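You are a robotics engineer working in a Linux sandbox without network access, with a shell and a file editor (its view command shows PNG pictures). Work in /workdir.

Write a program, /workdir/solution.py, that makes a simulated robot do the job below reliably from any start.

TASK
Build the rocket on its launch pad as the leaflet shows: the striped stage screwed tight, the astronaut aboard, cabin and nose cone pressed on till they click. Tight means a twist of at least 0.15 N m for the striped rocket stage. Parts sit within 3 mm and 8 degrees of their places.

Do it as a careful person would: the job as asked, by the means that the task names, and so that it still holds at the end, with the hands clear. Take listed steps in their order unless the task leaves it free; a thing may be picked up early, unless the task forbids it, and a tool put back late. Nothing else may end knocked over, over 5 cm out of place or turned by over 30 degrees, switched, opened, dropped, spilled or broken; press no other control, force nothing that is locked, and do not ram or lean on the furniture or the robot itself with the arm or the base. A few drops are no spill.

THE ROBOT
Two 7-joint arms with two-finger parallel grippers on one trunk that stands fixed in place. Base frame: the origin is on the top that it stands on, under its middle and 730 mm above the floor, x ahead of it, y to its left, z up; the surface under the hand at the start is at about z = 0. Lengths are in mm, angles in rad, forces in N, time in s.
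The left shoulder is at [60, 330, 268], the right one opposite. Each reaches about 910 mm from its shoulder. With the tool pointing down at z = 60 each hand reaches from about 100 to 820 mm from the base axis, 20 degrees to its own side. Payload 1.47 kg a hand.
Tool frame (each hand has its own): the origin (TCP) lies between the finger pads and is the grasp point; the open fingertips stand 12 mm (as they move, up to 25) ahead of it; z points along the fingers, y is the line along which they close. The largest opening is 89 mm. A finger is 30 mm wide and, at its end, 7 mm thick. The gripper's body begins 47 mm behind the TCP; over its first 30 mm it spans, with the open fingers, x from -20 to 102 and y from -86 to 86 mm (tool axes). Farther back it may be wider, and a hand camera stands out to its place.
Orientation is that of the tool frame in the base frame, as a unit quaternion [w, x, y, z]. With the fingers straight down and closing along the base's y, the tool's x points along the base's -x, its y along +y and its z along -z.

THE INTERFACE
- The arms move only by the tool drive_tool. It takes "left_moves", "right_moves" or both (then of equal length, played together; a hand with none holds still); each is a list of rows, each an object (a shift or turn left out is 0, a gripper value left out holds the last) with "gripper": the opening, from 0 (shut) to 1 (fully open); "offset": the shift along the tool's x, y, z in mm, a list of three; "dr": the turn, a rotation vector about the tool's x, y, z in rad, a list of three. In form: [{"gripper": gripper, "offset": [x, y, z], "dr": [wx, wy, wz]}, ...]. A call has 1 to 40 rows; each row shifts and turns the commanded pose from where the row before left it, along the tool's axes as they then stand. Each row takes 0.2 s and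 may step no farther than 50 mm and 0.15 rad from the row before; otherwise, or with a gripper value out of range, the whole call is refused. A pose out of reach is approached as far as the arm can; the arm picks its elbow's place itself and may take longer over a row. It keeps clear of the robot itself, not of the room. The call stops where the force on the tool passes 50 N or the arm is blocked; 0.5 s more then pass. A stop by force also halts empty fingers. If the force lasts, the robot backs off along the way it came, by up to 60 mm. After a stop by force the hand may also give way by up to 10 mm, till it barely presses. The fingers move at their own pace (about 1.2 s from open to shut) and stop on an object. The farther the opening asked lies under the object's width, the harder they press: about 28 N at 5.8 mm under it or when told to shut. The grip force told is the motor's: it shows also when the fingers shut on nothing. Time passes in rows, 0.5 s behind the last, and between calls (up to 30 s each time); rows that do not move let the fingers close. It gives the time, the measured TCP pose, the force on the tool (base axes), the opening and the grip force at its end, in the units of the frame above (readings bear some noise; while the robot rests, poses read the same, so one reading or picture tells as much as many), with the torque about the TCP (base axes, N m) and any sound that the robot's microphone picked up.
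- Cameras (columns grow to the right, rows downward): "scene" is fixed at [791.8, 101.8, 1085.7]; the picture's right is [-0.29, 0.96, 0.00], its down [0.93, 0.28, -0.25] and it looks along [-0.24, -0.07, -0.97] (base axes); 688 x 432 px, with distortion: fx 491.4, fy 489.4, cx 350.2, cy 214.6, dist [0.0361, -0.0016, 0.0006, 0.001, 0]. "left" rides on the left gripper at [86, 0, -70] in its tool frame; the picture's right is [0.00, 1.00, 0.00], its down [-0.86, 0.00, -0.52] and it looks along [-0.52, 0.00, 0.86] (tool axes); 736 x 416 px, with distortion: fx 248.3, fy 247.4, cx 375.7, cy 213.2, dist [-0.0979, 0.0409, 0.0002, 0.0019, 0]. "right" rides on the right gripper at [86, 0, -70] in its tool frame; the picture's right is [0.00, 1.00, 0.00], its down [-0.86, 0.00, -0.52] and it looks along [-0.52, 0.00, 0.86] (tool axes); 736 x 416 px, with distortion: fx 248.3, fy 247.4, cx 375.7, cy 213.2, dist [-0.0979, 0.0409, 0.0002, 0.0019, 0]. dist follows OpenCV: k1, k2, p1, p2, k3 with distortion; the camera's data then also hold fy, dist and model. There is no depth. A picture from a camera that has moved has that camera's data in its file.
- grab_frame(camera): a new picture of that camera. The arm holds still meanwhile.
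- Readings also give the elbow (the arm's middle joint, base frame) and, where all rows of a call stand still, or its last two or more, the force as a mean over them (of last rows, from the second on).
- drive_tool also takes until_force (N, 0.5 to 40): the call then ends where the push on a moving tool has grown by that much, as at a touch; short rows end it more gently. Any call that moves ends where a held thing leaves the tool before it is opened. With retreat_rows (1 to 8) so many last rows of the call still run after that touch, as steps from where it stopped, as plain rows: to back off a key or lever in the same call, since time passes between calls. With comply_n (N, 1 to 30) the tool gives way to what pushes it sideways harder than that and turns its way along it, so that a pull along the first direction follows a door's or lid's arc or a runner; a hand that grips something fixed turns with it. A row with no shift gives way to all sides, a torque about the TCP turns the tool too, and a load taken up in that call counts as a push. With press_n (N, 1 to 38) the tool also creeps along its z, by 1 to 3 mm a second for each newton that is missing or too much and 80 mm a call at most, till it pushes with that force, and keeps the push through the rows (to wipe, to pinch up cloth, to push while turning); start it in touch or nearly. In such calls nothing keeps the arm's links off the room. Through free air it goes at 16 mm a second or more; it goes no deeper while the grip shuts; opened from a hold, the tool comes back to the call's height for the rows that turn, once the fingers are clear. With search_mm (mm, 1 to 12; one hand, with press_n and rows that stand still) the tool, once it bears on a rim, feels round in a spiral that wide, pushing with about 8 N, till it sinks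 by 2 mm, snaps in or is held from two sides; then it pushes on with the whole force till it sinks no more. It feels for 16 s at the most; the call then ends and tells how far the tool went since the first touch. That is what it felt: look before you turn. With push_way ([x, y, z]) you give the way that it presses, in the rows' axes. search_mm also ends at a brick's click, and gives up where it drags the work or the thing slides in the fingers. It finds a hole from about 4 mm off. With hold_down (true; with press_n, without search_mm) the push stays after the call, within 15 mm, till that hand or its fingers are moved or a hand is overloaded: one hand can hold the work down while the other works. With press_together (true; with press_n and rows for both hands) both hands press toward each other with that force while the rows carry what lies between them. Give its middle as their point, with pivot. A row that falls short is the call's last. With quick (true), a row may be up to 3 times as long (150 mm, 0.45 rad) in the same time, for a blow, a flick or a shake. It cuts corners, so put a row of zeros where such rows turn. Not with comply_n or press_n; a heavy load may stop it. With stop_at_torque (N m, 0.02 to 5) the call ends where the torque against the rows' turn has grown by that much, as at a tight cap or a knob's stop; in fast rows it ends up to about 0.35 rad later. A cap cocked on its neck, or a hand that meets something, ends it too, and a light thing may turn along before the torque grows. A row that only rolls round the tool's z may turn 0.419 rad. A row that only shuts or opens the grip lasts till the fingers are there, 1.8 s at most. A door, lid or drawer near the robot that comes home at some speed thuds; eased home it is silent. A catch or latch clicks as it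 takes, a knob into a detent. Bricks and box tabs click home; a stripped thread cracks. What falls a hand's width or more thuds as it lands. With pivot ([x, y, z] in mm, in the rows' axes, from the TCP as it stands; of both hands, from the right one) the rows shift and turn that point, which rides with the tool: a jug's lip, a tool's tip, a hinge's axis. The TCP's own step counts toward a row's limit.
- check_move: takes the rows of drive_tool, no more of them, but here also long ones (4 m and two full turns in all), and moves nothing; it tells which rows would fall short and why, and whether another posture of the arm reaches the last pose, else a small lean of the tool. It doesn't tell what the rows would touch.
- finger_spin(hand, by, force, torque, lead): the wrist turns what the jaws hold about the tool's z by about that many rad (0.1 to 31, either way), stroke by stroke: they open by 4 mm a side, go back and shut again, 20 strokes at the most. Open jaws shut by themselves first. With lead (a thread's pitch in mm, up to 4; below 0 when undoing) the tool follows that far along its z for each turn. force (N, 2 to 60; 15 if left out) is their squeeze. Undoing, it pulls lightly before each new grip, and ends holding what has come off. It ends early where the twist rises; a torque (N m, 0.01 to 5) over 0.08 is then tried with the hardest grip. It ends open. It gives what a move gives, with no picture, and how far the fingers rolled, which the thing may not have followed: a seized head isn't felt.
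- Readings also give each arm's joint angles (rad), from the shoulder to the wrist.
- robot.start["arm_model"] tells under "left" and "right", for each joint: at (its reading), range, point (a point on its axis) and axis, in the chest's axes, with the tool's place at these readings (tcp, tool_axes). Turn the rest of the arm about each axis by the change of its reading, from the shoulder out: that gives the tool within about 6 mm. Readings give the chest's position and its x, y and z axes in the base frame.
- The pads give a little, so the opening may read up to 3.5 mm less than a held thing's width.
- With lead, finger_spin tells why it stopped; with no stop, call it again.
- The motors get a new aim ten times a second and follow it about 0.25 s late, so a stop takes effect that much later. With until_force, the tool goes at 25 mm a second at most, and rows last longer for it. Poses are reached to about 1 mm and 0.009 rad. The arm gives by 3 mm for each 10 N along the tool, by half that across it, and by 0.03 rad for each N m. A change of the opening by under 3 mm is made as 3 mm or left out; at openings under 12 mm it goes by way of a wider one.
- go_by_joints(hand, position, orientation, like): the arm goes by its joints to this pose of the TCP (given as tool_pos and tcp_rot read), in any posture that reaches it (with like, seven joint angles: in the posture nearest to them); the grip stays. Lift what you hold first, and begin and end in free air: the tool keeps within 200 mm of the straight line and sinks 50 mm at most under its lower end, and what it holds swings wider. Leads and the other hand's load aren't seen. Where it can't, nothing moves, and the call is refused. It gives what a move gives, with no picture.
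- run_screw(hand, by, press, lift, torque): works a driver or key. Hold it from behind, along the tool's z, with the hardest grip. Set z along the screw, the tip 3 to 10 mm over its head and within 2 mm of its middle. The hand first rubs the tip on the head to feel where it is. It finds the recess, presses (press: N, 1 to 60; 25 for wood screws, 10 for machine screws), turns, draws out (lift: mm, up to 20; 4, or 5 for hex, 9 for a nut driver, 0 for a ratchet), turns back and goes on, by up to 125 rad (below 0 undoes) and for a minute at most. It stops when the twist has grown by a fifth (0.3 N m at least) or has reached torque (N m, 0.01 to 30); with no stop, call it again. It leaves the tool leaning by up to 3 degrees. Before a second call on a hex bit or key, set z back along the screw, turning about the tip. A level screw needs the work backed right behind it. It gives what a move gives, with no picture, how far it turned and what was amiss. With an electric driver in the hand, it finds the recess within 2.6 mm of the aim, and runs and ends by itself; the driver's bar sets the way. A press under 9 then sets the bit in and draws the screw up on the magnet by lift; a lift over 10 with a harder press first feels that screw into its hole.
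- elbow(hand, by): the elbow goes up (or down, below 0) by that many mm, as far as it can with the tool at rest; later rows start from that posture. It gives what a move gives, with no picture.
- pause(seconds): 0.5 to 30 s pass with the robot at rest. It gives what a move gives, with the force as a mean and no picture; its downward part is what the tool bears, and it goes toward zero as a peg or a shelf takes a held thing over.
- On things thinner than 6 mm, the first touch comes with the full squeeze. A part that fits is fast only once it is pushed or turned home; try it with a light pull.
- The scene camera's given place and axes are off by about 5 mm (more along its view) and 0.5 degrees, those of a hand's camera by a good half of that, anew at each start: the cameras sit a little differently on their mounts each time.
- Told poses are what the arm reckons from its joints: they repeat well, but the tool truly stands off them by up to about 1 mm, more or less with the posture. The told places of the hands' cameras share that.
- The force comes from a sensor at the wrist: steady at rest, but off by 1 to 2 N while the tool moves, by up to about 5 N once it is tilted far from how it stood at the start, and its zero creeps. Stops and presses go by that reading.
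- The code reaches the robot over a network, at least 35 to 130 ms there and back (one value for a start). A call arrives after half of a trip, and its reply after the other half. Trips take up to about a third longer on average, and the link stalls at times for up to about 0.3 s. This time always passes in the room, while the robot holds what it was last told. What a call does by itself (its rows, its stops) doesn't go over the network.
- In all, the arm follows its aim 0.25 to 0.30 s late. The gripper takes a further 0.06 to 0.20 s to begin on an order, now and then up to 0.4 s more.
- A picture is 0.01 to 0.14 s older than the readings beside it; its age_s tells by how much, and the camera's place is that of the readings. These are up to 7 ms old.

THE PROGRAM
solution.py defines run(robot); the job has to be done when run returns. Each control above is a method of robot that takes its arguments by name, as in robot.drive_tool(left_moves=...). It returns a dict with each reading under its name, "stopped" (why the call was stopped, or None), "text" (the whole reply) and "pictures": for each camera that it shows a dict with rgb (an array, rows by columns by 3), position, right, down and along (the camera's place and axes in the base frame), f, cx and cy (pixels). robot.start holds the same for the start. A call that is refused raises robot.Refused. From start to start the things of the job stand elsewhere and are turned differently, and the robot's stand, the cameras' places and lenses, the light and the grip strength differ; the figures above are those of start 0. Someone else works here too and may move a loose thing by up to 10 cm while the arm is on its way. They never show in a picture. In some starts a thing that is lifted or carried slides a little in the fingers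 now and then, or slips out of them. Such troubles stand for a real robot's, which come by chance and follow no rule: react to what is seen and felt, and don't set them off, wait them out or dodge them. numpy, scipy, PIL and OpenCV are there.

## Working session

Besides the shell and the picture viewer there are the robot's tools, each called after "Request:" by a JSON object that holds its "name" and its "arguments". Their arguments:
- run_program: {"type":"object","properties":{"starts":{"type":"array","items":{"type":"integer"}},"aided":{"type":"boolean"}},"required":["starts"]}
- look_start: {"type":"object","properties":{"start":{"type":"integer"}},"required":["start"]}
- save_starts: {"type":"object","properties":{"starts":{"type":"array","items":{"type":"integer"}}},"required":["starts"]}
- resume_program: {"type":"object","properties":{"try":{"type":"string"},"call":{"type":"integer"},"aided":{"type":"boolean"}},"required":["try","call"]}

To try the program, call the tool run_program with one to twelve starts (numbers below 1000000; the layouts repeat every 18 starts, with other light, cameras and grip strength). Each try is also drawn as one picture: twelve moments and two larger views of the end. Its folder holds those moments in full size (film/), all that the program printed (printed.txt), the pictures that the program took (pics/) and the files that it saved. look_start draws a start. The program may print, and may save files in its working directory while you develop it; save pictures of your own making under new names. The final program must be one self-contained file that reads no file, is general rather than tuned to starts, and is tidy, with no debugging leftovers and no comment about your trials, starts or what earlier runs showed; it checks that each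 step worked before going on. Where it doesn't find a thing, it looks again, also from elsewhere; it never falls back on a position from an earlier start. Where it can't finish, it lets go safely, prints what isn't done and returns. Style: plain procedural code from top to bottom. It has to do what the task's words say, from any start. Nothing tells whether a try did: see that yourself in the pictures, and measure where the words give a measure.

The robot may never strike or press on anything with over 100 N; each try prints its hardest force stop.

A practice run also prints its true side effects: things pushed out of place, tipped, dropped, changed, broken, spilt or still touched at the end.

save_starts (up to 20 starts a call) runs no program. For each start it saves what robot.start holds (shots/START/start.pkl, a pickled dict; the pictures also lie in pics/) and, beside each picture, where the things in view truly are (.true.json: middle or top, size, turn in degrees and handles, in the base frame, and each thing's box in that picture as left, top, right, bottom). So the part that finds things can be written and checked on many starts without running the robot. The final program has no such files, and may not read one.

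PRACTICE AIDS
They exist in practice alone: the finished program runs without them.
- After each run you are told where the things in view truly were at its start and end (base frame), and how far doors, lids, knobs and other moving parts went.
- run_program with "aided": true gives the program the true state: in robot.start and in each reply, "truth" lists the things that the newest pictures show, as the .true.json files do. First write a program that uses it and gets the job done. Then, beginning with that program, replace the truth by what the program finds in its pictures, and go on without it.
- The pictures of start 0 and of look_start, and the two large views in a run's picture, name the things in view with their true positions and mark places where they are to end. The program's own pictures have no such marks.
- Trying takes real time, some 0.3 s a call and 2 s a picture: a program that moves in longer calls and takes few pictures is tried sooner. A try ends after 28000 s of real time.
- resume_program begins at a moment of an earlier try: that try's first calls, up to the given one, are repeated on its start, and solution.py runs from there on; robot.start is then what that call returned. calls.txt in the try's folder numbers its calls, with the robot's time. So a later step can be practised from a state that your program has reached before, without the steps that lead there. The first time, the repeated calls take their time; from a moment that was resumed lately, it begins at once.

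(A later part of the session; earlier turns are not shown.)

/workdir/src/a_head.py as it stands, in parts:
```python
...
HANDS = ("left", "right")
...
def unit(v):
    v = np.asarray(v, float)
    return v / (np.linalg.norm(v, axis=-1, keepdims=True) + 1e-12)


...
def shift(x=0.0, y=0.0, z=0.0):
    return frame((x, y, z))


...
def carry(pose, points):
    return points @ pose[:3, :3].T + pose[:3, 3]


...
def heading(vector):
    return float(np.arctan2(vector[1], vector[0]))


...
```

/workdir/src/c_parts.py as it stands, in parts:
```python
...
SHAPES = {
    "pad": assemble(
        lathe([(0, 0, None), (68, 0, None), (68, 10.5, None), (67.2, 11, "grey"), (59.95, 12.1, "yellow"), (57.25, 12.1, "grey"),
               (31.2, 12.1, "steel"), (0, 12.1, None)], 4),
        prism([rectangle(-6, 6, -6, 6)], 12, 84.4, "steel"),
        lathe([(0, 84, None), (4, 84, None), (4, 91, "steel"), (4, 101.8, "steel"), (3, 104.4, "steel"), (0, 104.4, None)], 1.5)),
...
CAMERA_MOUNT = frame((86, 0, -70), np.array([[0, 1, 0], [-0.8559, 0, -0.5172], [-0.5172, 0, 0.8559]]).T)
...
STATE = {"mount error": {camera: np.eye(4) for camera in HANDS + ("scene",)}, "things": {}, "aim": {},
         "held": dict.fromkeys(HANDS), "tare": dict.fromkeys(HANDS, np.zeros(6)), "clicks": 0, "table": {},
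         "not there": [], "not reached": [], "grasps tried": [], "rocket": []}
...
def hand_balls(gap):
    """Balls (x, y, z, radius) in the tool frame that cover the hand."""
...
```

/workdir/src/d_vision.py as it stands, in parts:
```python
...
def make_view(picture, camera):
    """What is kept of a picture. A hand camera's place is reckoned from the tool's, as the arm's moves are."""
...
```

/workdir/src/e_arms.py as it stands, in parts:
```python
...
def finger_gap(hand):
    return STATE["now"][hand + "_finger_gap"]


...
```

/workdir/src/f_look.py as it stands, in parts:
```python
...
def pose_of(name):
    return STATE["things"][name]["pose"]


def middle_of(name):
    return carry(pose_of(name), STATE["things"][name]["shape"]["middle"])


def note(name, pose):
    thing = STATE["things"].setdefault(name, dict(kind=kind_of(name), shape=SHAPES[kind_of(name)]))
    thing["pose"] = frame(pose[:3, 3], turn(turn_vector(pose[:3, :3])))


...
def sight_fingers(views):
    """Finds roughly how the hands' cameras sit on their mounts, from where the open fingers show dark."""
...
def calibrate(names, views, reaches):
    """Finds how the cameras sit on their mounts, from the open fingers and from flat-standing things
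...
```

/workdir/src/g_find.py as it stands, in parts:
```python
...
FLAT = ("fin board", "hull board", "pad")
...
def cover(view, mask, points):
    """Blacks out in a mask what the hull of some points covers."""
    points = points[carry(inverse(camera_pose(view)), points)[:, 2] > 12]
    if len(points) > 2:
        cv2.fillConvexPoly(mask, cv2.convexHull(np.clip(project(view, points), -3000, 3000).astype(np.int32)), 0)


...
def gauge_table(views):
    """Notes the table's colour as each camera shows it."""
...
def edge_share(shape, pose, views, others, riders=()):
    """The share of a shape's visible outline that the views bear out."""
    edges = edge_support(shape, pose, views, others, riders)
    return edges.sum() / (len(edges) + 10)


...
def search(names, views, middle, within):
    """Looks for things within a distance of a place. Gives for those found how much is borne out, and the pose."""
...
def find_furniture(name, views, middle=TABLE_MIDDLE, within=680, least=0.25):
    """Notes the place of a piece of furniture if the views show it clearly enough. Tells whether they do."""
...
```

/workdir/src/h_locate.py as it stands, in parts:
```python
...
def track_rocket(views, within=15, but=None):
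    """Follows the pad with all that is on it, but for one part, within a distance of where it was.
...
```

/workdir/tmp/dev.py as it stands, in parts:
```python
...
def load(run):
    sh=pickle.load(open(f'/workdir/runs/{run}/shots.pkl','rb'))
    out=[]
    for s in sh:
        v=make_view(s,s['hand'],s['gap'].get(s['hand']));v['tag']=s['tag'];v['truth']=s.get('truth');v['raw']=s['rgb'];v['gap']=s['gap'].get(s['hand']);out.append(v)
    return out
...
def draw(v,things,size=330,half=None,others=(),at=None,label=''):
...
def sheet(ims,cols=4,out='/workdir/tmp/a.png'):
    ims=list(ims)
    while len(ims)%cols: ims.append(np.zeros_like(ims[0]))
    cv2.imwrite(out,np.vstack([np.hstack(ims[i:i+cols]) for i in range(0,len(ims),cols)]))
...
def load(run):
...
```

```bash
cd /workdir; cat tmp/dev.py src/z_dev.py; cat runs/048_start323/pics/388_right.json; ls runs | tail -50 | tr '\n' ' '; ls runs/*/shots.pkl | tr '\n' ' '; cat tmp/drop.py
```

```text
import pickle,time,sys
import glob
for f in sorted(glob.glob('/workdir/src/[a-m]_*.py')): exec(compile(open(f).read(),f,'exec'))
np.set_printoptions(precision=2,suppress=True,linewidth=170)
def load(run):
    sh=pickle.load(open(f'/workdir/runs/{run}/shots.pkl','rb'))
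    out=[]
    for s in sh:
        v=make_view(s,s['hand'],s['gap'].get(s['hand']));v['tag']=s['tag'];v['truth']=s.get('truth');v['raw']=s['rgb'];v['gap']=s['gap'].get(s['hand']);out.append(v)
    return out
def truth(v,name):
    return [t for t in v['truth'] if name in t['name']]
def draw(v,things,size=330,half=None,others=(),at=None,label=''):
    shape,pose=things[0]
    c=project(v,carry(pose,shape['middle']) if at is None else np.array(at,float))
    if half is None: half=np.abs(project(v,carry(pose,shape['corners']))-c).max()*1.25
    k=size/(2*half)
    M=np.array([[k,0,size/2-k*c[0]],[0,k,size/2-k*c[1]]])
    im=cv2.warpAffine(np.ascontiguousarray(v['raw'][...,::-1]),M,(size,size),flags=cv2.INTER_CUBIC)
    for shape,pose in things:
        P,T=seen_outline(v,shape,pose,others)
        if len(P)==0: continue
        g,d,cl=match_edges(v,P,T,2)
        for p,dd,cc in zip(project(v,P)@M[:,:2].T+M[:,2],d,cl):
            cv2.circle(im,(int(p[0]*16),int(p[1]*16)),14,(0,255,0) if abs(dd)<.8 and cc>.3 else (255,0,255),-1,cv2.LINE_AA,4)
    cv2.putText(im,label,(2,12),0,.42,(0,255,255),1)
    return im
def sheet(ims,cols=4,out='/workdir/tmp/a.png'):
    ims=list(ims)
    while len(ims)%cols: ims.append(np.zeros_like(ims[0]))
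    cv2.imwrite(out,np.vstack([np.hstack(ims[i:i+cols]) for i in range(0,len(ims),cols)]))
def dimfit(build,par,groups,fixed=(),cams=False,reaches=(5,4,3,2,2,1.5,1.5),slack=(20,20,20,.5,.5,.5),others=(),psl=2.,vsl=.3):
    """groups: list of [pose, views]; par dict"""
    names=[k for k in par if k not in fixed];p0=dict(par)
    for reach in reaches:
        shape=build(**par);pert=[build(**dict(par,**{k:par[k]+.03})) for k in names]
        nv=sum(len(g[1]) for g in groups)
        n=len(names)+6*len(groups)+12+3*nv;Js=[];rs=[];iv=0;rr=[]
        for gi,(pose,views) in enumerate(groups):
            mid=carry(pose,shape['middle'])
            for v in views:
                P,T=seen_outline(v,shape,pose,others);iv+=1
                if len(P)<5: continue
                g,d,cl=match_edges(v,P,T,reach);w=cl/(1+(d/(.4*reach))**2)/.6;rr.append(d[cl>.3])
                J=np.zeros((len(P),n));eye=carry(inverse(pose),camera_pose(v)[:3,3]);L=carry(inverse(pose),P)
                for k,sp in enumerate(pert):
                    Q,TQ=outline(sp,eye);D=((L[:,None]-Q[None])**2).sum(-1);j=D.argmin(1)
                    dd=Q[j]-L;dd-=TQ[j]*(dd*TQ[j]).sum(1,keepdims=True);dd[np.linalg.norm(dd,axis=1)>.1]=0
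                    J[:,k]=((dd@pose[:3,:3].T)*g).sum(1)/.03
                o=len(names)+6*gi;J[:,o:o+6]=np.c_[g,np.cross(P-mid,g)]
                Cp=camera_pose(v);o=len(names)+6*len(groups)+6*(v['camera']=='right')
                J[:,o:o+6]=-np.c_[g@Cp[:3,:3],np.cross(P-Cp[:3,3],g)@Cp[:3,:3]]
                o=n-3*nv+3*(iv-1);J[:,o:o+3]=g
                Js.append(J*w[:,None]);rs.append(d*w)
        sl=np.r_[[psl]*len(names),list(slack)*len(groups),([5,5,5,.01,.01,.01] if cams else [1e-6]*6)*2,[vsl]*(3*nv)]
        Js.append(np.diag(1/sl));rs.append(np.zeros(n))
        x=np.linalg.lstsq(np.vstack(Js),np.concatenate(rs),rcond=None)[0]
        for k,nm in enumerate(names): par[nm]+=x[k]
        for gi,g in enumerate(groups):
            o=len(names)+6*gi;g[0]=moved(g[0],x[o:o+6],carry(g[0],shape['middle']))
        for i,h in enumerate(HANDS):
            o=len(names)+6*len(groups)+6*i;STATE['mount error'][h]=STATE['mount error'][h]@frame(x[o:o+3],turn(x[o+3:o+6]))
    print({k:round(float(v),2) for k,v in par.items()},'mad px',round(float(np.median(np.abs(np.concatenate(rr)))),3),'view shifts rms',x[n-3*nv:].reshape(-1,3).std(0))
    for pose,_ in groups: print('  pose',pose[:3,3],'axis',pose[:3,2].round(3),'yaw',round(np.degrees(heading(pose[:3,0])),1))
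    if cams:
        for h in HANDS: print(h,STATE['mount error'][h][:3,3],turn_vector(STATE['mount error'][h][:3,:3])*1000)
    return build(**par)
def plane(v,o,u,w,ur,vr,ppm=5,st=10):
    a=np.arange(ur[0],ur[1],1/ppm);b=np.arange(vr[1],vr[0],-1/ppm)
    m=project(v,np.array(o,float)+a[None,:,None]*np.array(u)+b[:,None,None]*np.array(w)).astype(np.float32)
    im=cv2.remap(np.ascontiguousarray(v['raw'][...,::-1]),m[...,0],m[...,1],cv2.INTER_CUBIC)
    for a in range(int(np.ceil(ur[0]/st))*st,ur[1],st):
        x=int((a-ur[0])*ppm);cv2.putText(im,str(a),(x+1,10),0,.35,(0,255,255),1);im[::8,x]=(0,255,255)
    for b in range(int(np.ceil(vr[0]/st))*st,vr[1],st):
        y=min(int((vr[1]-b)*ppm),len(im)-1);cv2.putText(im,str(b),(1,y-1),0,.35,(0,255,255),1);im[y,::8]=(0,255,255)
    return im
def sideview(v,o,ax=Z,z0=-10):
    d=np.array(o)-camera_pose(v)[:3,3];u=unit(np.cross(d,ax))
    return plane(v,o,u,ax,(-38,38),(z0,z0+76))
def topview(v,o,yaw=0):
    return plane(v,o,level(np.radians(yaw)),level(np.radians(yaw+90)),(-38,38),(-38,38))

def load(run):
    sh=pickle.load(open(glob.glob(f'/workdir/runs/{run}*/shots.pkl')[0],'rb'))
    out=[]
    for s in sh:
        if 'arms' in s:
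            STATE.update(arms=s['arms'],chest=s['chest'],now={**{h+'_joint angles':s['joints'][h] for h in HANDS},**{h+'_finger_gap':s['gap'][h] for h in HANDS},**{h+'_tool_pos':s['aim'][h][:3,3] for h in HANDS}})
        v=make_view(s,s['hand']);v.update(tag=s['tag'],truth=s.get('truth'),raw=s['rgb'],gap=s['gap'].get(s['hand']),s=s);out.append(v)
    if 'cal' in sh[-1]: STATE['mount error']=sh[-1]['cal']
    return out
def ls(sh):
    print(' '.join(f"{i}:{v['camera'][0]}:{v['tag']}@{v['s']['time']:.0f}" for i,v in enumerate(sh)))
def crop(v,at,half=70,size=420,label=''):
    c=project(v,np.array(at,float));k=size/(2*half)
    im=cv2.warpAffine(np.ascontiguousarray(v['raw'][...,::-1]),np.array([[k,0,size/2-k*c[0]],[0,k,size/2-k*c[1]]]),(size,size),flags=cv2.INTER_CUBIC)
    cv2.putText(im,label,(2,12),0,.42,(0,255,255),1);return im
def rel(sh,i,j,h):
    v=dict(sh[j]);T=v['tool'] if v['camera']==h else v['s']['aim'][h]
    D=sh[i]['tool']@inverse(T);v['told']=D@v['told'];v['blockers']=[(a,D@b,c) for a,b,c in v['blockers']];return v

def restore(v):
    """STATE as it was when the picture was taken"""
    s=v['s'];STATE['things'].clear()
    for n,p in s['things'].items(): note(n,p.copy())
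    for n,p in s.get('inhand',{}).items():
        if n in STATE['things']: STATE['things'][n]['in hand']=p.copy()
    STATE['rocket']=list(s.get('rocket',[]));STATE['held']=dict(s['held']);STATE['mount error']=dict(s['cal']);STATE['table']=dict(s.get('table',{}))
WORDS=dict(pad='launch pad', nozzle='nozzle', tail='tail', ring='locking', fin='rocket fin', astronaut='astro', stage='stage', cabin='cabin', nose='nose', leaflet='leaflet')
def tru(v,name,m=None):
    T=[t for t in v['truth'] or [] if WORDS.get(kind_of(name),name) in t['name']]
    if m is None: m=middle_of(name)
    return min(T,key=lambda t:np.linalg.norm(m-t['centre'])) if T else None
def pose_state(v):
    restore(v);s=v['s'];STATE['aim']=dict(s['aim']);STATE.update(arms=s['arms'],chest=s['chest'])
    STATE['now']={**{k+'_joint angles':s['joints'][k] for k in HANDS},**{k+'_finger_gap':s['gap'][k] for k in HANDS},**{k+'_tool_pos':s['aim'][k][:3,3] for k in HANDS}}
def load_sv(run,n=None):
    keep,T=pickle.load(open(glob.glob(f'/workdir/tmp/sv/{run}*.pkl')[0],'rb'));out=[]
    for s in keep[:n]:
        STATE.update(arms=s['arms'],chest=s['chest'],now={**{h+'_joint angles':s['joints'][h] for h in HANDS},**{h+'_finger_gap':s['gap'][h] for h in HANDS},**{h+'_tool_pos':s['aim'][h][:3,3] for h in HANDS}})
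        v=make_view(s,s['hand']);v.update(tag=s['tag'],truth=s.get('truth'),raw=s['rgb'],s=s);out.append(v)
    STATE['things'].clear();STATE['mount error']={c:np.eye(4) for c in STATE['mount error']};STATE['not there']=[]
    return out,{k:[t for n,t in T.items() if WORDS.get(k,k) in n][0] for k in SHAPES if any(WORDS.get(k,k) in n for n in T)}

# ---- development wrapper (not part of the final program)
import pickle, time as _time, traceback, os, sys
np.set_printoptions(precision=2, suppress=True, linewidth=200)
_SHOTS = []
_snap = snap
def snap(camera, tag=''):
    r = STATE["robot"].grab_frame(camera=camera); pic = r["pictures"][camera]
    f = sys._getframe(1); tag = f.f_code.co_name
    while tag in ('look_round', 'sight_on_rocket', 'look_closely'): f = f.f_back; tag = f.f_code.co_name
    _SHOTS.append(dict(pic, tag=tag + ':' + _STEP[0], hand=camera, gap={h: finger_gap(h) for h in HANDS}, truth=r.get('truth'),
                       things={n: t['pose'].copy() for n, t in STATE['things'].items()}, held=dict(STATE['held']), time=STATE['now']['time_s'],
                       inhand={n: t['in hand'].copy() for n, t in STATE['things'].items() if 'in hand' in t}, rocket=list(STATE['rocket']), table=dict(STATE['table']),
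                       cal={k: v.copy() for k, v in STATE['mount error'].items()}, aim={h: told_pose(h) for h in HANDS}, joints={h: joint_angles(h) for h in HANDS}, arms=STATE['arms'], chest=STATE['chest']))
    if r.get('truth'): STATE['truth'] = r['truth']; _watch(r['truth'], camera)
    return make_view(pic, camera)
_LAST = {}
def _watch(truth, camera):
    for t in truth:
        if 'centre' not in t: continue
        c = np.array(t['centre'], float); key = t['name']
        if 'fin' in key and 'board' not in key or [u['name'] for u in truth].count(key) > 1 or 'plug' in key: continue
        if key in _LAST and np.linalg.norm(c - _LAST[key]) > 4 and _WORDS.get(kind_of(_STEP[0]), '?') not in key: print('TRUTH moved', key, _LAST[key], c, 'at', STATE['now']['time_s'], 'step', _STEP[0])
        _LAST[key] = c
    n = STATE['held'].get(camera)
    if n:
        T = [t for t in truth if _WORDS[kind_of(n)] in t['name']]
        if T:
            p = told_pose(camera) @ STATE['things'][n]['in hand']; m = carry(p, SHAPES[kind_of(n)]['middle'])
            t = min(T, key=lambda t: np.linalg.norm(m - t['centre'])); d = told_pose(camera)[:3, :3].T @ (t['centre'] - m); dt = t['tilt'] - np.degrees(np.arccos(np.clip(p[2, 2], -1, 1)))
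            print('TRUTH slid' if np.linalg.norm(d) > 4 or abs(dt) > 4 else '   truth in hand', n, d.round(1), 'dtilt', round(dt, 1))
_act = act
def act(control, **a):
    try: return _act(control, **a)
    finally:
        r = STATE['now']
        h = a.get('hand') or ('left' if 'left_moves' in a else 'right')
        extra = [l for l in r['text'].split('\n') if not l.startswith(('time_s', 'left_', 'right_', 'chest', 'left joints', 'right joints', 'hardest', 'stops so'))]
        extra = [l for l in extra if 'as much as was asked' not in l and 'torque grew by the amount' not in l]
        if extra or VERBOSE:
            print('   .', r['time_s'], control, h, {k: v for k, v in a.items() if 'moves' not in k and k not in ('hand', 'position', 'orientation', 'like')} or '', r[h + '_tool_pos'], 'F', r[h + '_wrist_force'], 'gap', r[h + '_finger_gap'], ' | '.join(extra)[:330])
VERBOSE = False
_STEP = ['']
_WORDS = dict(pad='launch pad', nozzle='nozzle', tail='tail', ring='locking', fin='rocket fin', astronaut='astro', stage='stage', cabin='cabin', nose='nose', leaflet='leaflet')
def _vs_truth(name, pose):
    m = carry(pose, SHAPES[kind_of(name)]['middle'])
    T = [t for t in STATE.get('truth') or [] if _WORDS.get(kind_of(name), name) in t['name']]
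    s = f"at {m.round(1)} tilt {np.degrees(np.arccos(np.clip(pose[2, 2], -1, 1))):.0f}"
    if not T: return s
    t = min(T, key=lambda t: np.linalg.norm(m - t['centre']))
    return s + f" | truth off {(m - t['centre']).round(1)} tilt {t['tilt']} dyaw {np.degrees(wrap(heading(pose[:3, 0]) - np.radians(t['yaw']), (np.pi / 2 if name == 'pad' else FURNITURE[name] if name in FURNITURE else LOOKS[kind_of(name)][1]) or 1e-9)):.1f}"
_search = search
def search(names, views, middle, within):
    r = _search(names, views, middle, within)
    for n in names: print('   search', n, len(views), within, f'{r[n][0]:.2f} {_vs_truth(n, r[n][1])}' if n in r else 'none')
    return r
_find_furniture = find_furniture
def find_furniture(name, views, *a, **k):
    r = _find_furniture(name, views, *a, **k)
    print('   furniture', name, len(views), f'{edge_share(SHAPES[name], pose_of(name), views, solids([name])):.2f} {_vs_truth(name, pose_of(name))}' if r else 'none')
    return r
_do_step = do_step
def do_step(step, name):
    k = STEPS.index((step, name))
    if k < STATE.get('resume at', 0): return True
    STATE['resume at'] = k
    if not STATE.pop('just resumed', False): checkpoint(f'{k} {step.__name__} {name}')
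    _STEP[0] = name
    if k >= STOP_AT: raise Trouble('dev stop')
    return _do_step(step, name)
STOP_AT = 99
LIMIT = 3000
def checkpoint(tag):
    os.makedirs('/workdir/ckpt', exist_ok=True)
    act('pause', seconds=0.5)
    keep = {k: v for k, v in STATE.items() if k not in ('robot', 'now', 'truth')}
    keep['things'] = {n: {k: v for k, v in t.items() if k not in ('shape', 'views')} for n, t in STATE['things'].items()}
    pickle.dump(keep, open('/workdir/ckpt/%s.pkl' % _key(STATE['now']), 'wb'))
    print('==', tag, 'time', STATE['now']['time_s'], 'call', _CALLS[0], 'real', round(_time.time() - _T0[0]), 'shots', len(_SHOTS), flush=True)
def _key(r):
    return '%.1f_%.0f_%.0f' % (r['time_s'], r['left_tool_pos'][0], r['right_tool_pos'][0])
_survey = survey
def survey():
    robot = STATE['robot']
    if robot.start['time_s'] < 1:
        _survey(); print('   leaflet', _vs_truth('leaflet', pose_of('leaflet'))); print('   pad', _vs_truth('pad', pose_of('pad')), {k: np.r_[v[:3, 3], turn_vector(v[:3, :3]) * 1000].round(1).tolist() for k, v in STATE['mount error'].items()}); return
    import glob
    files = glob.glob('/workdir/ckpt/*.pkl')
    parts = lambda f: [float(x) for x in os.path.basename(f)[:-4].split('_')]
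    off = lambda f: abs(parts(f)[0] - robot.start['time_s']) + abs(parts(f)[1] - robot.start['left_tool_pos'][0]) + abs(parts(f)[2] - robot.start['right_tool_pos'][0])
    print('resumed', min(files, key=off), off(min(files, key=off)))
    STATE.update(pickle.load(open(min(files, key=off), 'rb')), robot=robot, now=robot.start)
    STATE['just resumed'] = True
    for n, t in STATE['things'].items(): t['shape'] = SHAPES[t['kind']]
_CALLS = [0]; _T0 = [0]
class _Counting:
    def __init__(self, robot): self.robot, self.start = robot, robot.start
    def __getattr__(self, name):
        f = getattr(self.robot, name)
        if name == 'Refused': return f
        def call(**a):
            _CALLS[0] += 1
            if _time.time() - _T0[0] > LIMIT: raise RuntimeError('dev time limit')
            return f(**a)
        return call
def show(tag, pose, ref=None):
    p = pose if ref is None else inverse(ref) @ pose
    print('  ', tag, p[:3, 3], 'deg', np.degrees(turn_vector(p[:3, :3])))
_run = run
def run(robot):
    t0 = _T0[0] = _time.time(); c0 = _time.process_time()
    log = open('log.txt', 'w', buffering=1); out = sys.stdout; sys.stdout = log
    try: _run(_Counting(robot))
    except Exception: traceback.print_exc(file=log)
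    finally:
        pickle.dump(_SHOTS, open('shots.pkl', 'wb'))
        print('real', round(_time.time() - t0), 'cpu', round(_time.process_time() - c0), 'MB', __import__('resource').getrusage(0).ru_maxrss // 1024, 'pictures', len(_SHOTS), 'sim', STATE['now']['time_s'])
        sys.stdout = out; log.close()
        print(''.join(l for l in open('log.txt') if not l.startswith(('  ', '=='))))
{"position": [501.8, 58.0, 195.6], "right": [0.2305, -0.973, -0.009], "down": [-0.9048, -0.2177, 0.3659], "along": [-0.358, -0.0762, -0.9306], "f": 248.3, "cx": 375.7, "cy": 213.2, "fy": 247.4, "dist": [-0.0979, 0.0409, 0.0002, 0.0019, 0], "model": "radial", "age_s": 0.032}038_start210 038_start229 038_start232 038_start244 038_start247 038_start250 038_start266 038_start271 038_start274 039_start103 039_start229 039_start232 039_start250 039_start266 039_start271 040_start103 040_start104 040_start209 040_start210 040_start250 040_start33 041_start300 041_start301 041_start302 041_start303 041_start304 041_start305 042_start306 042_start307 042_start308 042_start309 042_start310 042_start311 043_start303 043_start307 044_start303 045_start303 046_start303 047_start312 047_start313 047_start314 047_start315 047_start316 047_start317 048_start318 048_start319 048_start320 048_start321 048_start322 048_start323 runs/004_start0/shots.pkl runs/005_start0/shots.pkl runs/006_start0/shots.pkl runs/007_start0/shots.pkl runs/008_start0/shots.pkl runs/009_start0/shots.pkl runs/010_start0/shots.pkl runs/011_start0/shots.pkl runs/012_start0/shots.pkl runs/013_start0/shots.pkl runs/014_start0/shots.pkl runs/015_start0/shots.pkl runs/015_start14/shots.pkl runs/016_start18/shots.pkl runs/016_start19/shots.pkl runs/016_start20/shots.pkl runs/016_start21/shots.pkl runs/016_start22/shots.pkl runs/016_start23/shots.pkl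 runs/016_start24/shots.pkl runs/016_start25/shots.pkl runs/016_start26/shots.pkl runs/017_start27/shots.pkl runs/017_start28/shots.pkl runs/017_start29/shots.pkl runs/017_start30/shots.pkl runs/017_start31/shots.pkl runs/017_start32/shots.pkl runs/017_start33/shots.pkl runs/017_start34/shots.pkl runs/017_start35/shots.pkl runs/018_start19/shots.pkl runs/018_start21/shots.pkl runs/020_start22/shots.pkl runs/020_start23/shots.pkl runs/021_start24/shots.pkl runs/021_start25/shots.pkl runs/022_start24/shots.pkl runs/022_start25/shots.pkl runs/023_start42/shots.pkl runs/023_start44/shots.pkl runs/023_start45/shots.pkl runs/023_start47/shots.pkl runs/024_start26/shots.pkl runs/024_start27/shots.pkl runs/024_start28/shots.pkl runs/024_start29/shots.pkl runs/025_start30/shots.pkl runs/025_start31/shots.pkl runs/025_start32/shots.pkl runs/025_start33/shots.pkl runs/025_start34/shots.pkl runs/025_start35/shots.pkl runs/025_start37/shots.pkl runs/025_start65/shots.pkl runs/026_start30/shots.pkl runs/027_start30/shots.pkl runs/028_start30/shots.pkl runs/029_start36/shots.pkl runs/029_start38/shots.pkl runs/029_start39/shots.pkl runs/029_start40/shots.pkl runs/029_start41/shots.pkl runs/030_start36/shots.pkl runs/031_start36/shots.pkl runs/032_start36/shots.pkl runs/032_start38/shots.pkl runs/032_start40/shots.pkl runs/032_start41/shots.pkl runs/032_start43/shots.pkl runs/032_start46/shots.pkl runs/038_start209/shots.pkl runs/038_start210/shots.pkl runs/038_start247/shots.pkl runs/038_start274/shots.pkl runs/039_start103/shots.pkl runs/039_start229/shots.pkl runs/039_start232/shots.pkl runs/039_start250/shots.pkl runs/039_start266/shots.pkl runs/039_start271/shots.pkl runs/040_start103/shots.pkl runs/040_start104/shots.pkl runs/040_start209/shots.pkl runs/040_start210/shots.pkl runs/040_start250/shots.pkl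 runs/040_start33/shots.pkl runs/043_start303/shots.pkl runs/043_start307/shots.pkl runs/044_start303/shots.pkl runs/045_start303/shots.pkl runs/046_start303/shots.pkl # dev: lets parts slip on purpose
_START = int(os.getcwd().split('start')[-1])
DROPS = {30: {'fin 1': ['carry'], 'fin 2': ['over'], 'fin 3': ['pad']},
         36: {'nozzle': ['carry'], 'fin 2': ['lift'], 'cabin': ['carry']},
         38: {'tail': ['carry'], 'fin 1': ['over'], 'astronaut': ['lift']},
         39: {'nozzle': ['over'], 'ring': ['carry'], 'nose': ['carry']},
         40: {'tail': ['lift'], 'fin 4': ['carry'], 'stage': ['carry']},
         43: {'tail': ['over'], 'fin 2': ['pad'], 'stage': ['over']},
         46: {'fin 1': ['carry'], 'cabin': ['over'], 'astronaut': ['over'], 'nose': ['over']},
         41: {'fin 3': ['lift'], 'ring': ['over'], 'astronaut': ['carry']}}.get(_START, {})
_bring = bring
def bring(hand, name):
    if DROPS.get(name):
        how = DROPS[name].pop(0); aim = STATE['aim'][hand]
        if how == 'carry':
            drive(hand, shift(z=60) @ aim); drive(hand, shift(*(0.5 * (middle_of('pad') - aim[:3, 3]) * [1, 1, 0] + 60 * Z)) @ aim)
        elif how == 'pad':
            drive(hand, shift(z=110) @ aim); drive(hand, shift(*(unit((middle_of('pad') - aim[:3, 3]) * [1, 1, 0]) * -45 + (middle_of('pad') - aim[:3, 3]) * [1, 1, 0] + 110 * Z)) @ aim)
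        elif how == 'over':
            _bring(hand, name); drive(hand, shift(4, 4, 5) @ STATE['aim'][hand])
        print('DROP', name, how, middle_of(name))
        STATE['robot'].drive_tool(**{hand + '_moves': [{'gripper': min(1, (finger_gap(hand) + 30) / 89)}]})
        set_gap(hand, 0)
    return _bring(hand, name)
_NOEDGE = [False]
_edge = plan_edge_grasp
def plan_edge_grasp(hand, name):
    return (np.inf,) if _NOEDGE[0] else _edge(hand, name)
_drag = drag_clear
def drag_clear(name):
    _NOEDGE[0] = False; print('DRAG', name, middle_of(name)); _drag(name); print('   dragged to', middle_of(name))
STOP_AT = {38: 4, 40: 7}.get(_START, 99)
```

```bash
cd /workdir; cat > tmp/offl.py <<'E'
# views from the PNG + JSON of a run of the final program
exec(open('/workdir/tmp/dev.py').read())
import json,os
def _mask(view):
    m=np.ones(view["rgb"].shape[:2],np.float32)
    if view["camera"] in HANDS: m[-40:,130:-110]=0
    view["unobstructed"]=m.copy()
    if view["camera"] in HANDS:
        D=unit([d for d in itertools.product((-1,0,1),repeat=3) if any(d)])
        for b in hand_balls(finger_gap(view['camera'])):
            c=carry(view['tool'],b[:3])
            if np.linalg.norm(c-view["told"][:3,3])>b[3]+25: cover(view,m,c+(b[3]+2)*D)
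    view["free"]=m
mask_robot=_mask
def pv(run,n,gap=88.8):
    f=[f for f in glob.glob(f'/workdir/runs/{run}/pics/{n:03d}_*.json')][0]; cam=f.split('_')[-1][:-5]
    j=json.load(open(f)); j['rgb']=cv2.imread(f[:-4]+'png')[...,::-1]
    R=np.array([j['right'],j['down'],j['along']]).T
    STATE['now']={cam+'_tool_pos':np.array(j['position'])-R@CAMERA_MOUNT[:3,:3].T@[86,0,-70],cam+'_finger_gap':gap}
    v=make_view(j,cam); v['raw']=j['rgb']; v['n']=n; return v
def nums(run): return sorted({int(os.path.basename(f).split('_')[0]) for f in glob.glob(f'/workdir/runs/{run}/pics/*.json')})
E
cat > tmp/t110.py <<'E'
exec(open('/workdir/tmp/offl.py').read())
run='048_start323'; N=nums(run); print(N[:60])
views=[pv(run,n) for n in N[1:8]]; print([v['camera'] for v in views])
note("stand",np.eye(4)); sight_fingers(views)
flat=[n for n in FLAT if find_furniture(n,views,least=.2)]; calibrate(flat,views,(8,5,3,2,1.5)); find_furniture('leaflet',views,least=.2)
gauge_table(views); print(flat,{n:middle_of(n) for n in STATE['things']})
for n in N[8:45]:
    v=pv(run,n); print(n,v['camera'],v.get('tool',np.eye(4))[:3,3], round(edge_share(SHAPES['pad'],pose_of('pad'),[v],[]),2))
pickle.dump(({n:t['pose'] for n,t in STATE['things'].items()},STATE['mount error'],STATE['table']),open('/workdir/tmp/c323.pkl','wb'))
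E
OMP_NUM_THREADS=1 python3 tmp/t110.py
```

```text
[0, 6, 9, 11, 15, 17, 20, 22, 25, 28, 32, 34, 36, 39, 41, 45, 47, 49, 52, 54, 58, 60, 63, 66, 69, 71, 73, 76, 78, 80, 82, 84, 88, 90, 92, 94, 97, 102, 104, 108, 113, 118, 125, 131, 134, 138, 144, 148, 155, 162, 164, 168, 174, 182, 185, 187, 189, 190, 193, 195]
['left', 'left', 'left', 'right', 'right', 'right', 'scene']
['fin board', 'hull board', 'pad'] {'stand': array([ 36.44,   0.  , 450.  ]), 'fin board': array([485.43, 339.72,  16.46]), 'hull board': array([ 510.55, -301.5 ,    6.78]), 'pad': array([484.8 ,  41.47,  52.42]), 'leaflet': array([185.3 ,  25.97, 132.95])}
25 left [495.07 339.74 339.78] 0.45
28 right [ 513.3  -300.77  284.62] 0.55
32 left [460.57 -34.97 227.46] 0.46
34 left [488.36  29.23 185.81] 0.57
36 left [506.32  26.88 154.68] 0.05
39 left [507.06  42.03 243.33] 0.03
41 left [539.83  85.05 183.97] 0.05
45 right [554.43  -2.32 227.45] 0.04
47 right [497.06  41.   185.7 ] 0.03
49 right [504.41  57.39 154.71] 0.03
52 right [489.16  62.4  243.4 ] 0.03
54 right [455.72 105.3  183.98] 0.02
58 left [577.61  -3.78 375.14] 0.05
60 left [329.85 272.57 374.89] 0.04
63 left [564.04 339.5  374.27] 0.04
66 right [577.88  -0.05 374.4 ] 0.03
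69 right [ 330.7  -273.31  374.82] 0.03
71 right [ 563.71 -340.19  374.98] 0.03
73 scene [0. 0. 0.] 0.04
76 left [355.12 -41.65 228.58] 0.03
78 left [390.47  17.95 185.4 ] 0.02
80 left [407.3   13.59 154.55] 0.02
82 left [411.65  29.81 243.79] 0.03
84 left [449.75  67.33 184.21] 0.04
88 right [462.67  -3.31 227.65] 0.03
90 right [400.63  32.89 185.68] 0.03
92 right [405.82  50.22 154.08] 0.02
94 right [390.52  53.43 243.53] 0.02
97 right [352.06  92.55 184.3 ] 0.02
102 right [436.32 -45.24 129.5 ] 0.02
104 right [464.45 -86.27 129.09] 0.03
108 right [431.26 -78.63  71.64] 0.01
113 right [431.41 -78.73  61.89] 0.01
118 right [388.41  31.24 144.31] 0.02
125 right [388.95  31.68 109.96] 0.02
131 right [ 424.09 -246.68  151.6 ] 0.0
134 right [ 431.93 -296.15  151.41] 0.03
```

```bash
cd /workdir; cat > tmp/t111.py <<'E'
exec(open('/workdir/tmp/offl.py').read())
run='048_start323'
T,STATE['mount error'],STATE['table']=pickle.load(open('/workdir/tmp/c323.pkl','rb'))
for n,p in T.items(): note(n,p)
views=[pv(run,n) for n in (76,78,80,82,84,88,90,92,94,97)]
print(find_furniture('pad',views,np.array([385,31,52.]),140)); calibrate(['pad'],views,(5,3,2,2,1.5,1.5)); print(middle_of('pad'),np.degrees(heading(pose_of('pad')[:3,0])))
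note('nozzle',pose_of('pad')@shift(z=12)); note('tail',pose_of('pad')@shift(z=36)); STATE['rocket']=['nozzle','tail']
print(track_rocket([pv(run,182),pv(run,185)]))
pickle.dump(({n:t['pose'] for n,t in STATE['things'].items()},STATE['mount error'],STATE['table']),open('/workdir/tmp/c323b.pkl','wb'))
ims=[]
for ns,mid in (((187,189),(460,-30,20)),((193,195),(460,-30,20)),((343,347),(458,-225,35)),((360,362),(458,-225,35))):
    vs=[pv(run,n) for n in ns]; STATE['things'].pop('fin 1',0)
    r=search(['fin 1'],vs,np.array(mid,float),130); s,p=r['fin 1']; print(ns,round(s,2),carry(p,SHAPES['fin']['middle']),'up in fin frame',p[2,:3],'lowest',carry(p,SHAPES['fin']['corners'])[:,2].min())
    ims+=[draw(v,[(SHAPES['fin'],p)],400,label=str(v['n'])) for v in vs]
sheet(ims)
E
OMP_NUM_THREADS=1 python3 tmp/t111.py
```

```text
True
[388.72  31.36  53.04] 12.211373242247227
   track [0.63 0.63 0.62] [ 0.17 -0.29  0.78] yaw -0.7
True
(187, 189) 0.32 [458.63 -42.94  22.85] up in fin frame [0.41 0.13 0.9 ] lowest 0.24961968939138757
(193, 195) 0.29 [457.13 -40.91  21.6 ] up in fin frame [0.35 0.03 0.94] lowest -2.6103797838853833
(343, 347) 0.25 [ 456.1  -223.37   29.33] up in fin frame [0.01 0.   1.  ] lowest -0.6797908682494997
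(360, 362) 0.2 [ 457.2  -213.59   32.17] up in fin frame [-0.3   0.08  0.95] lowest -3.358941930091216
```

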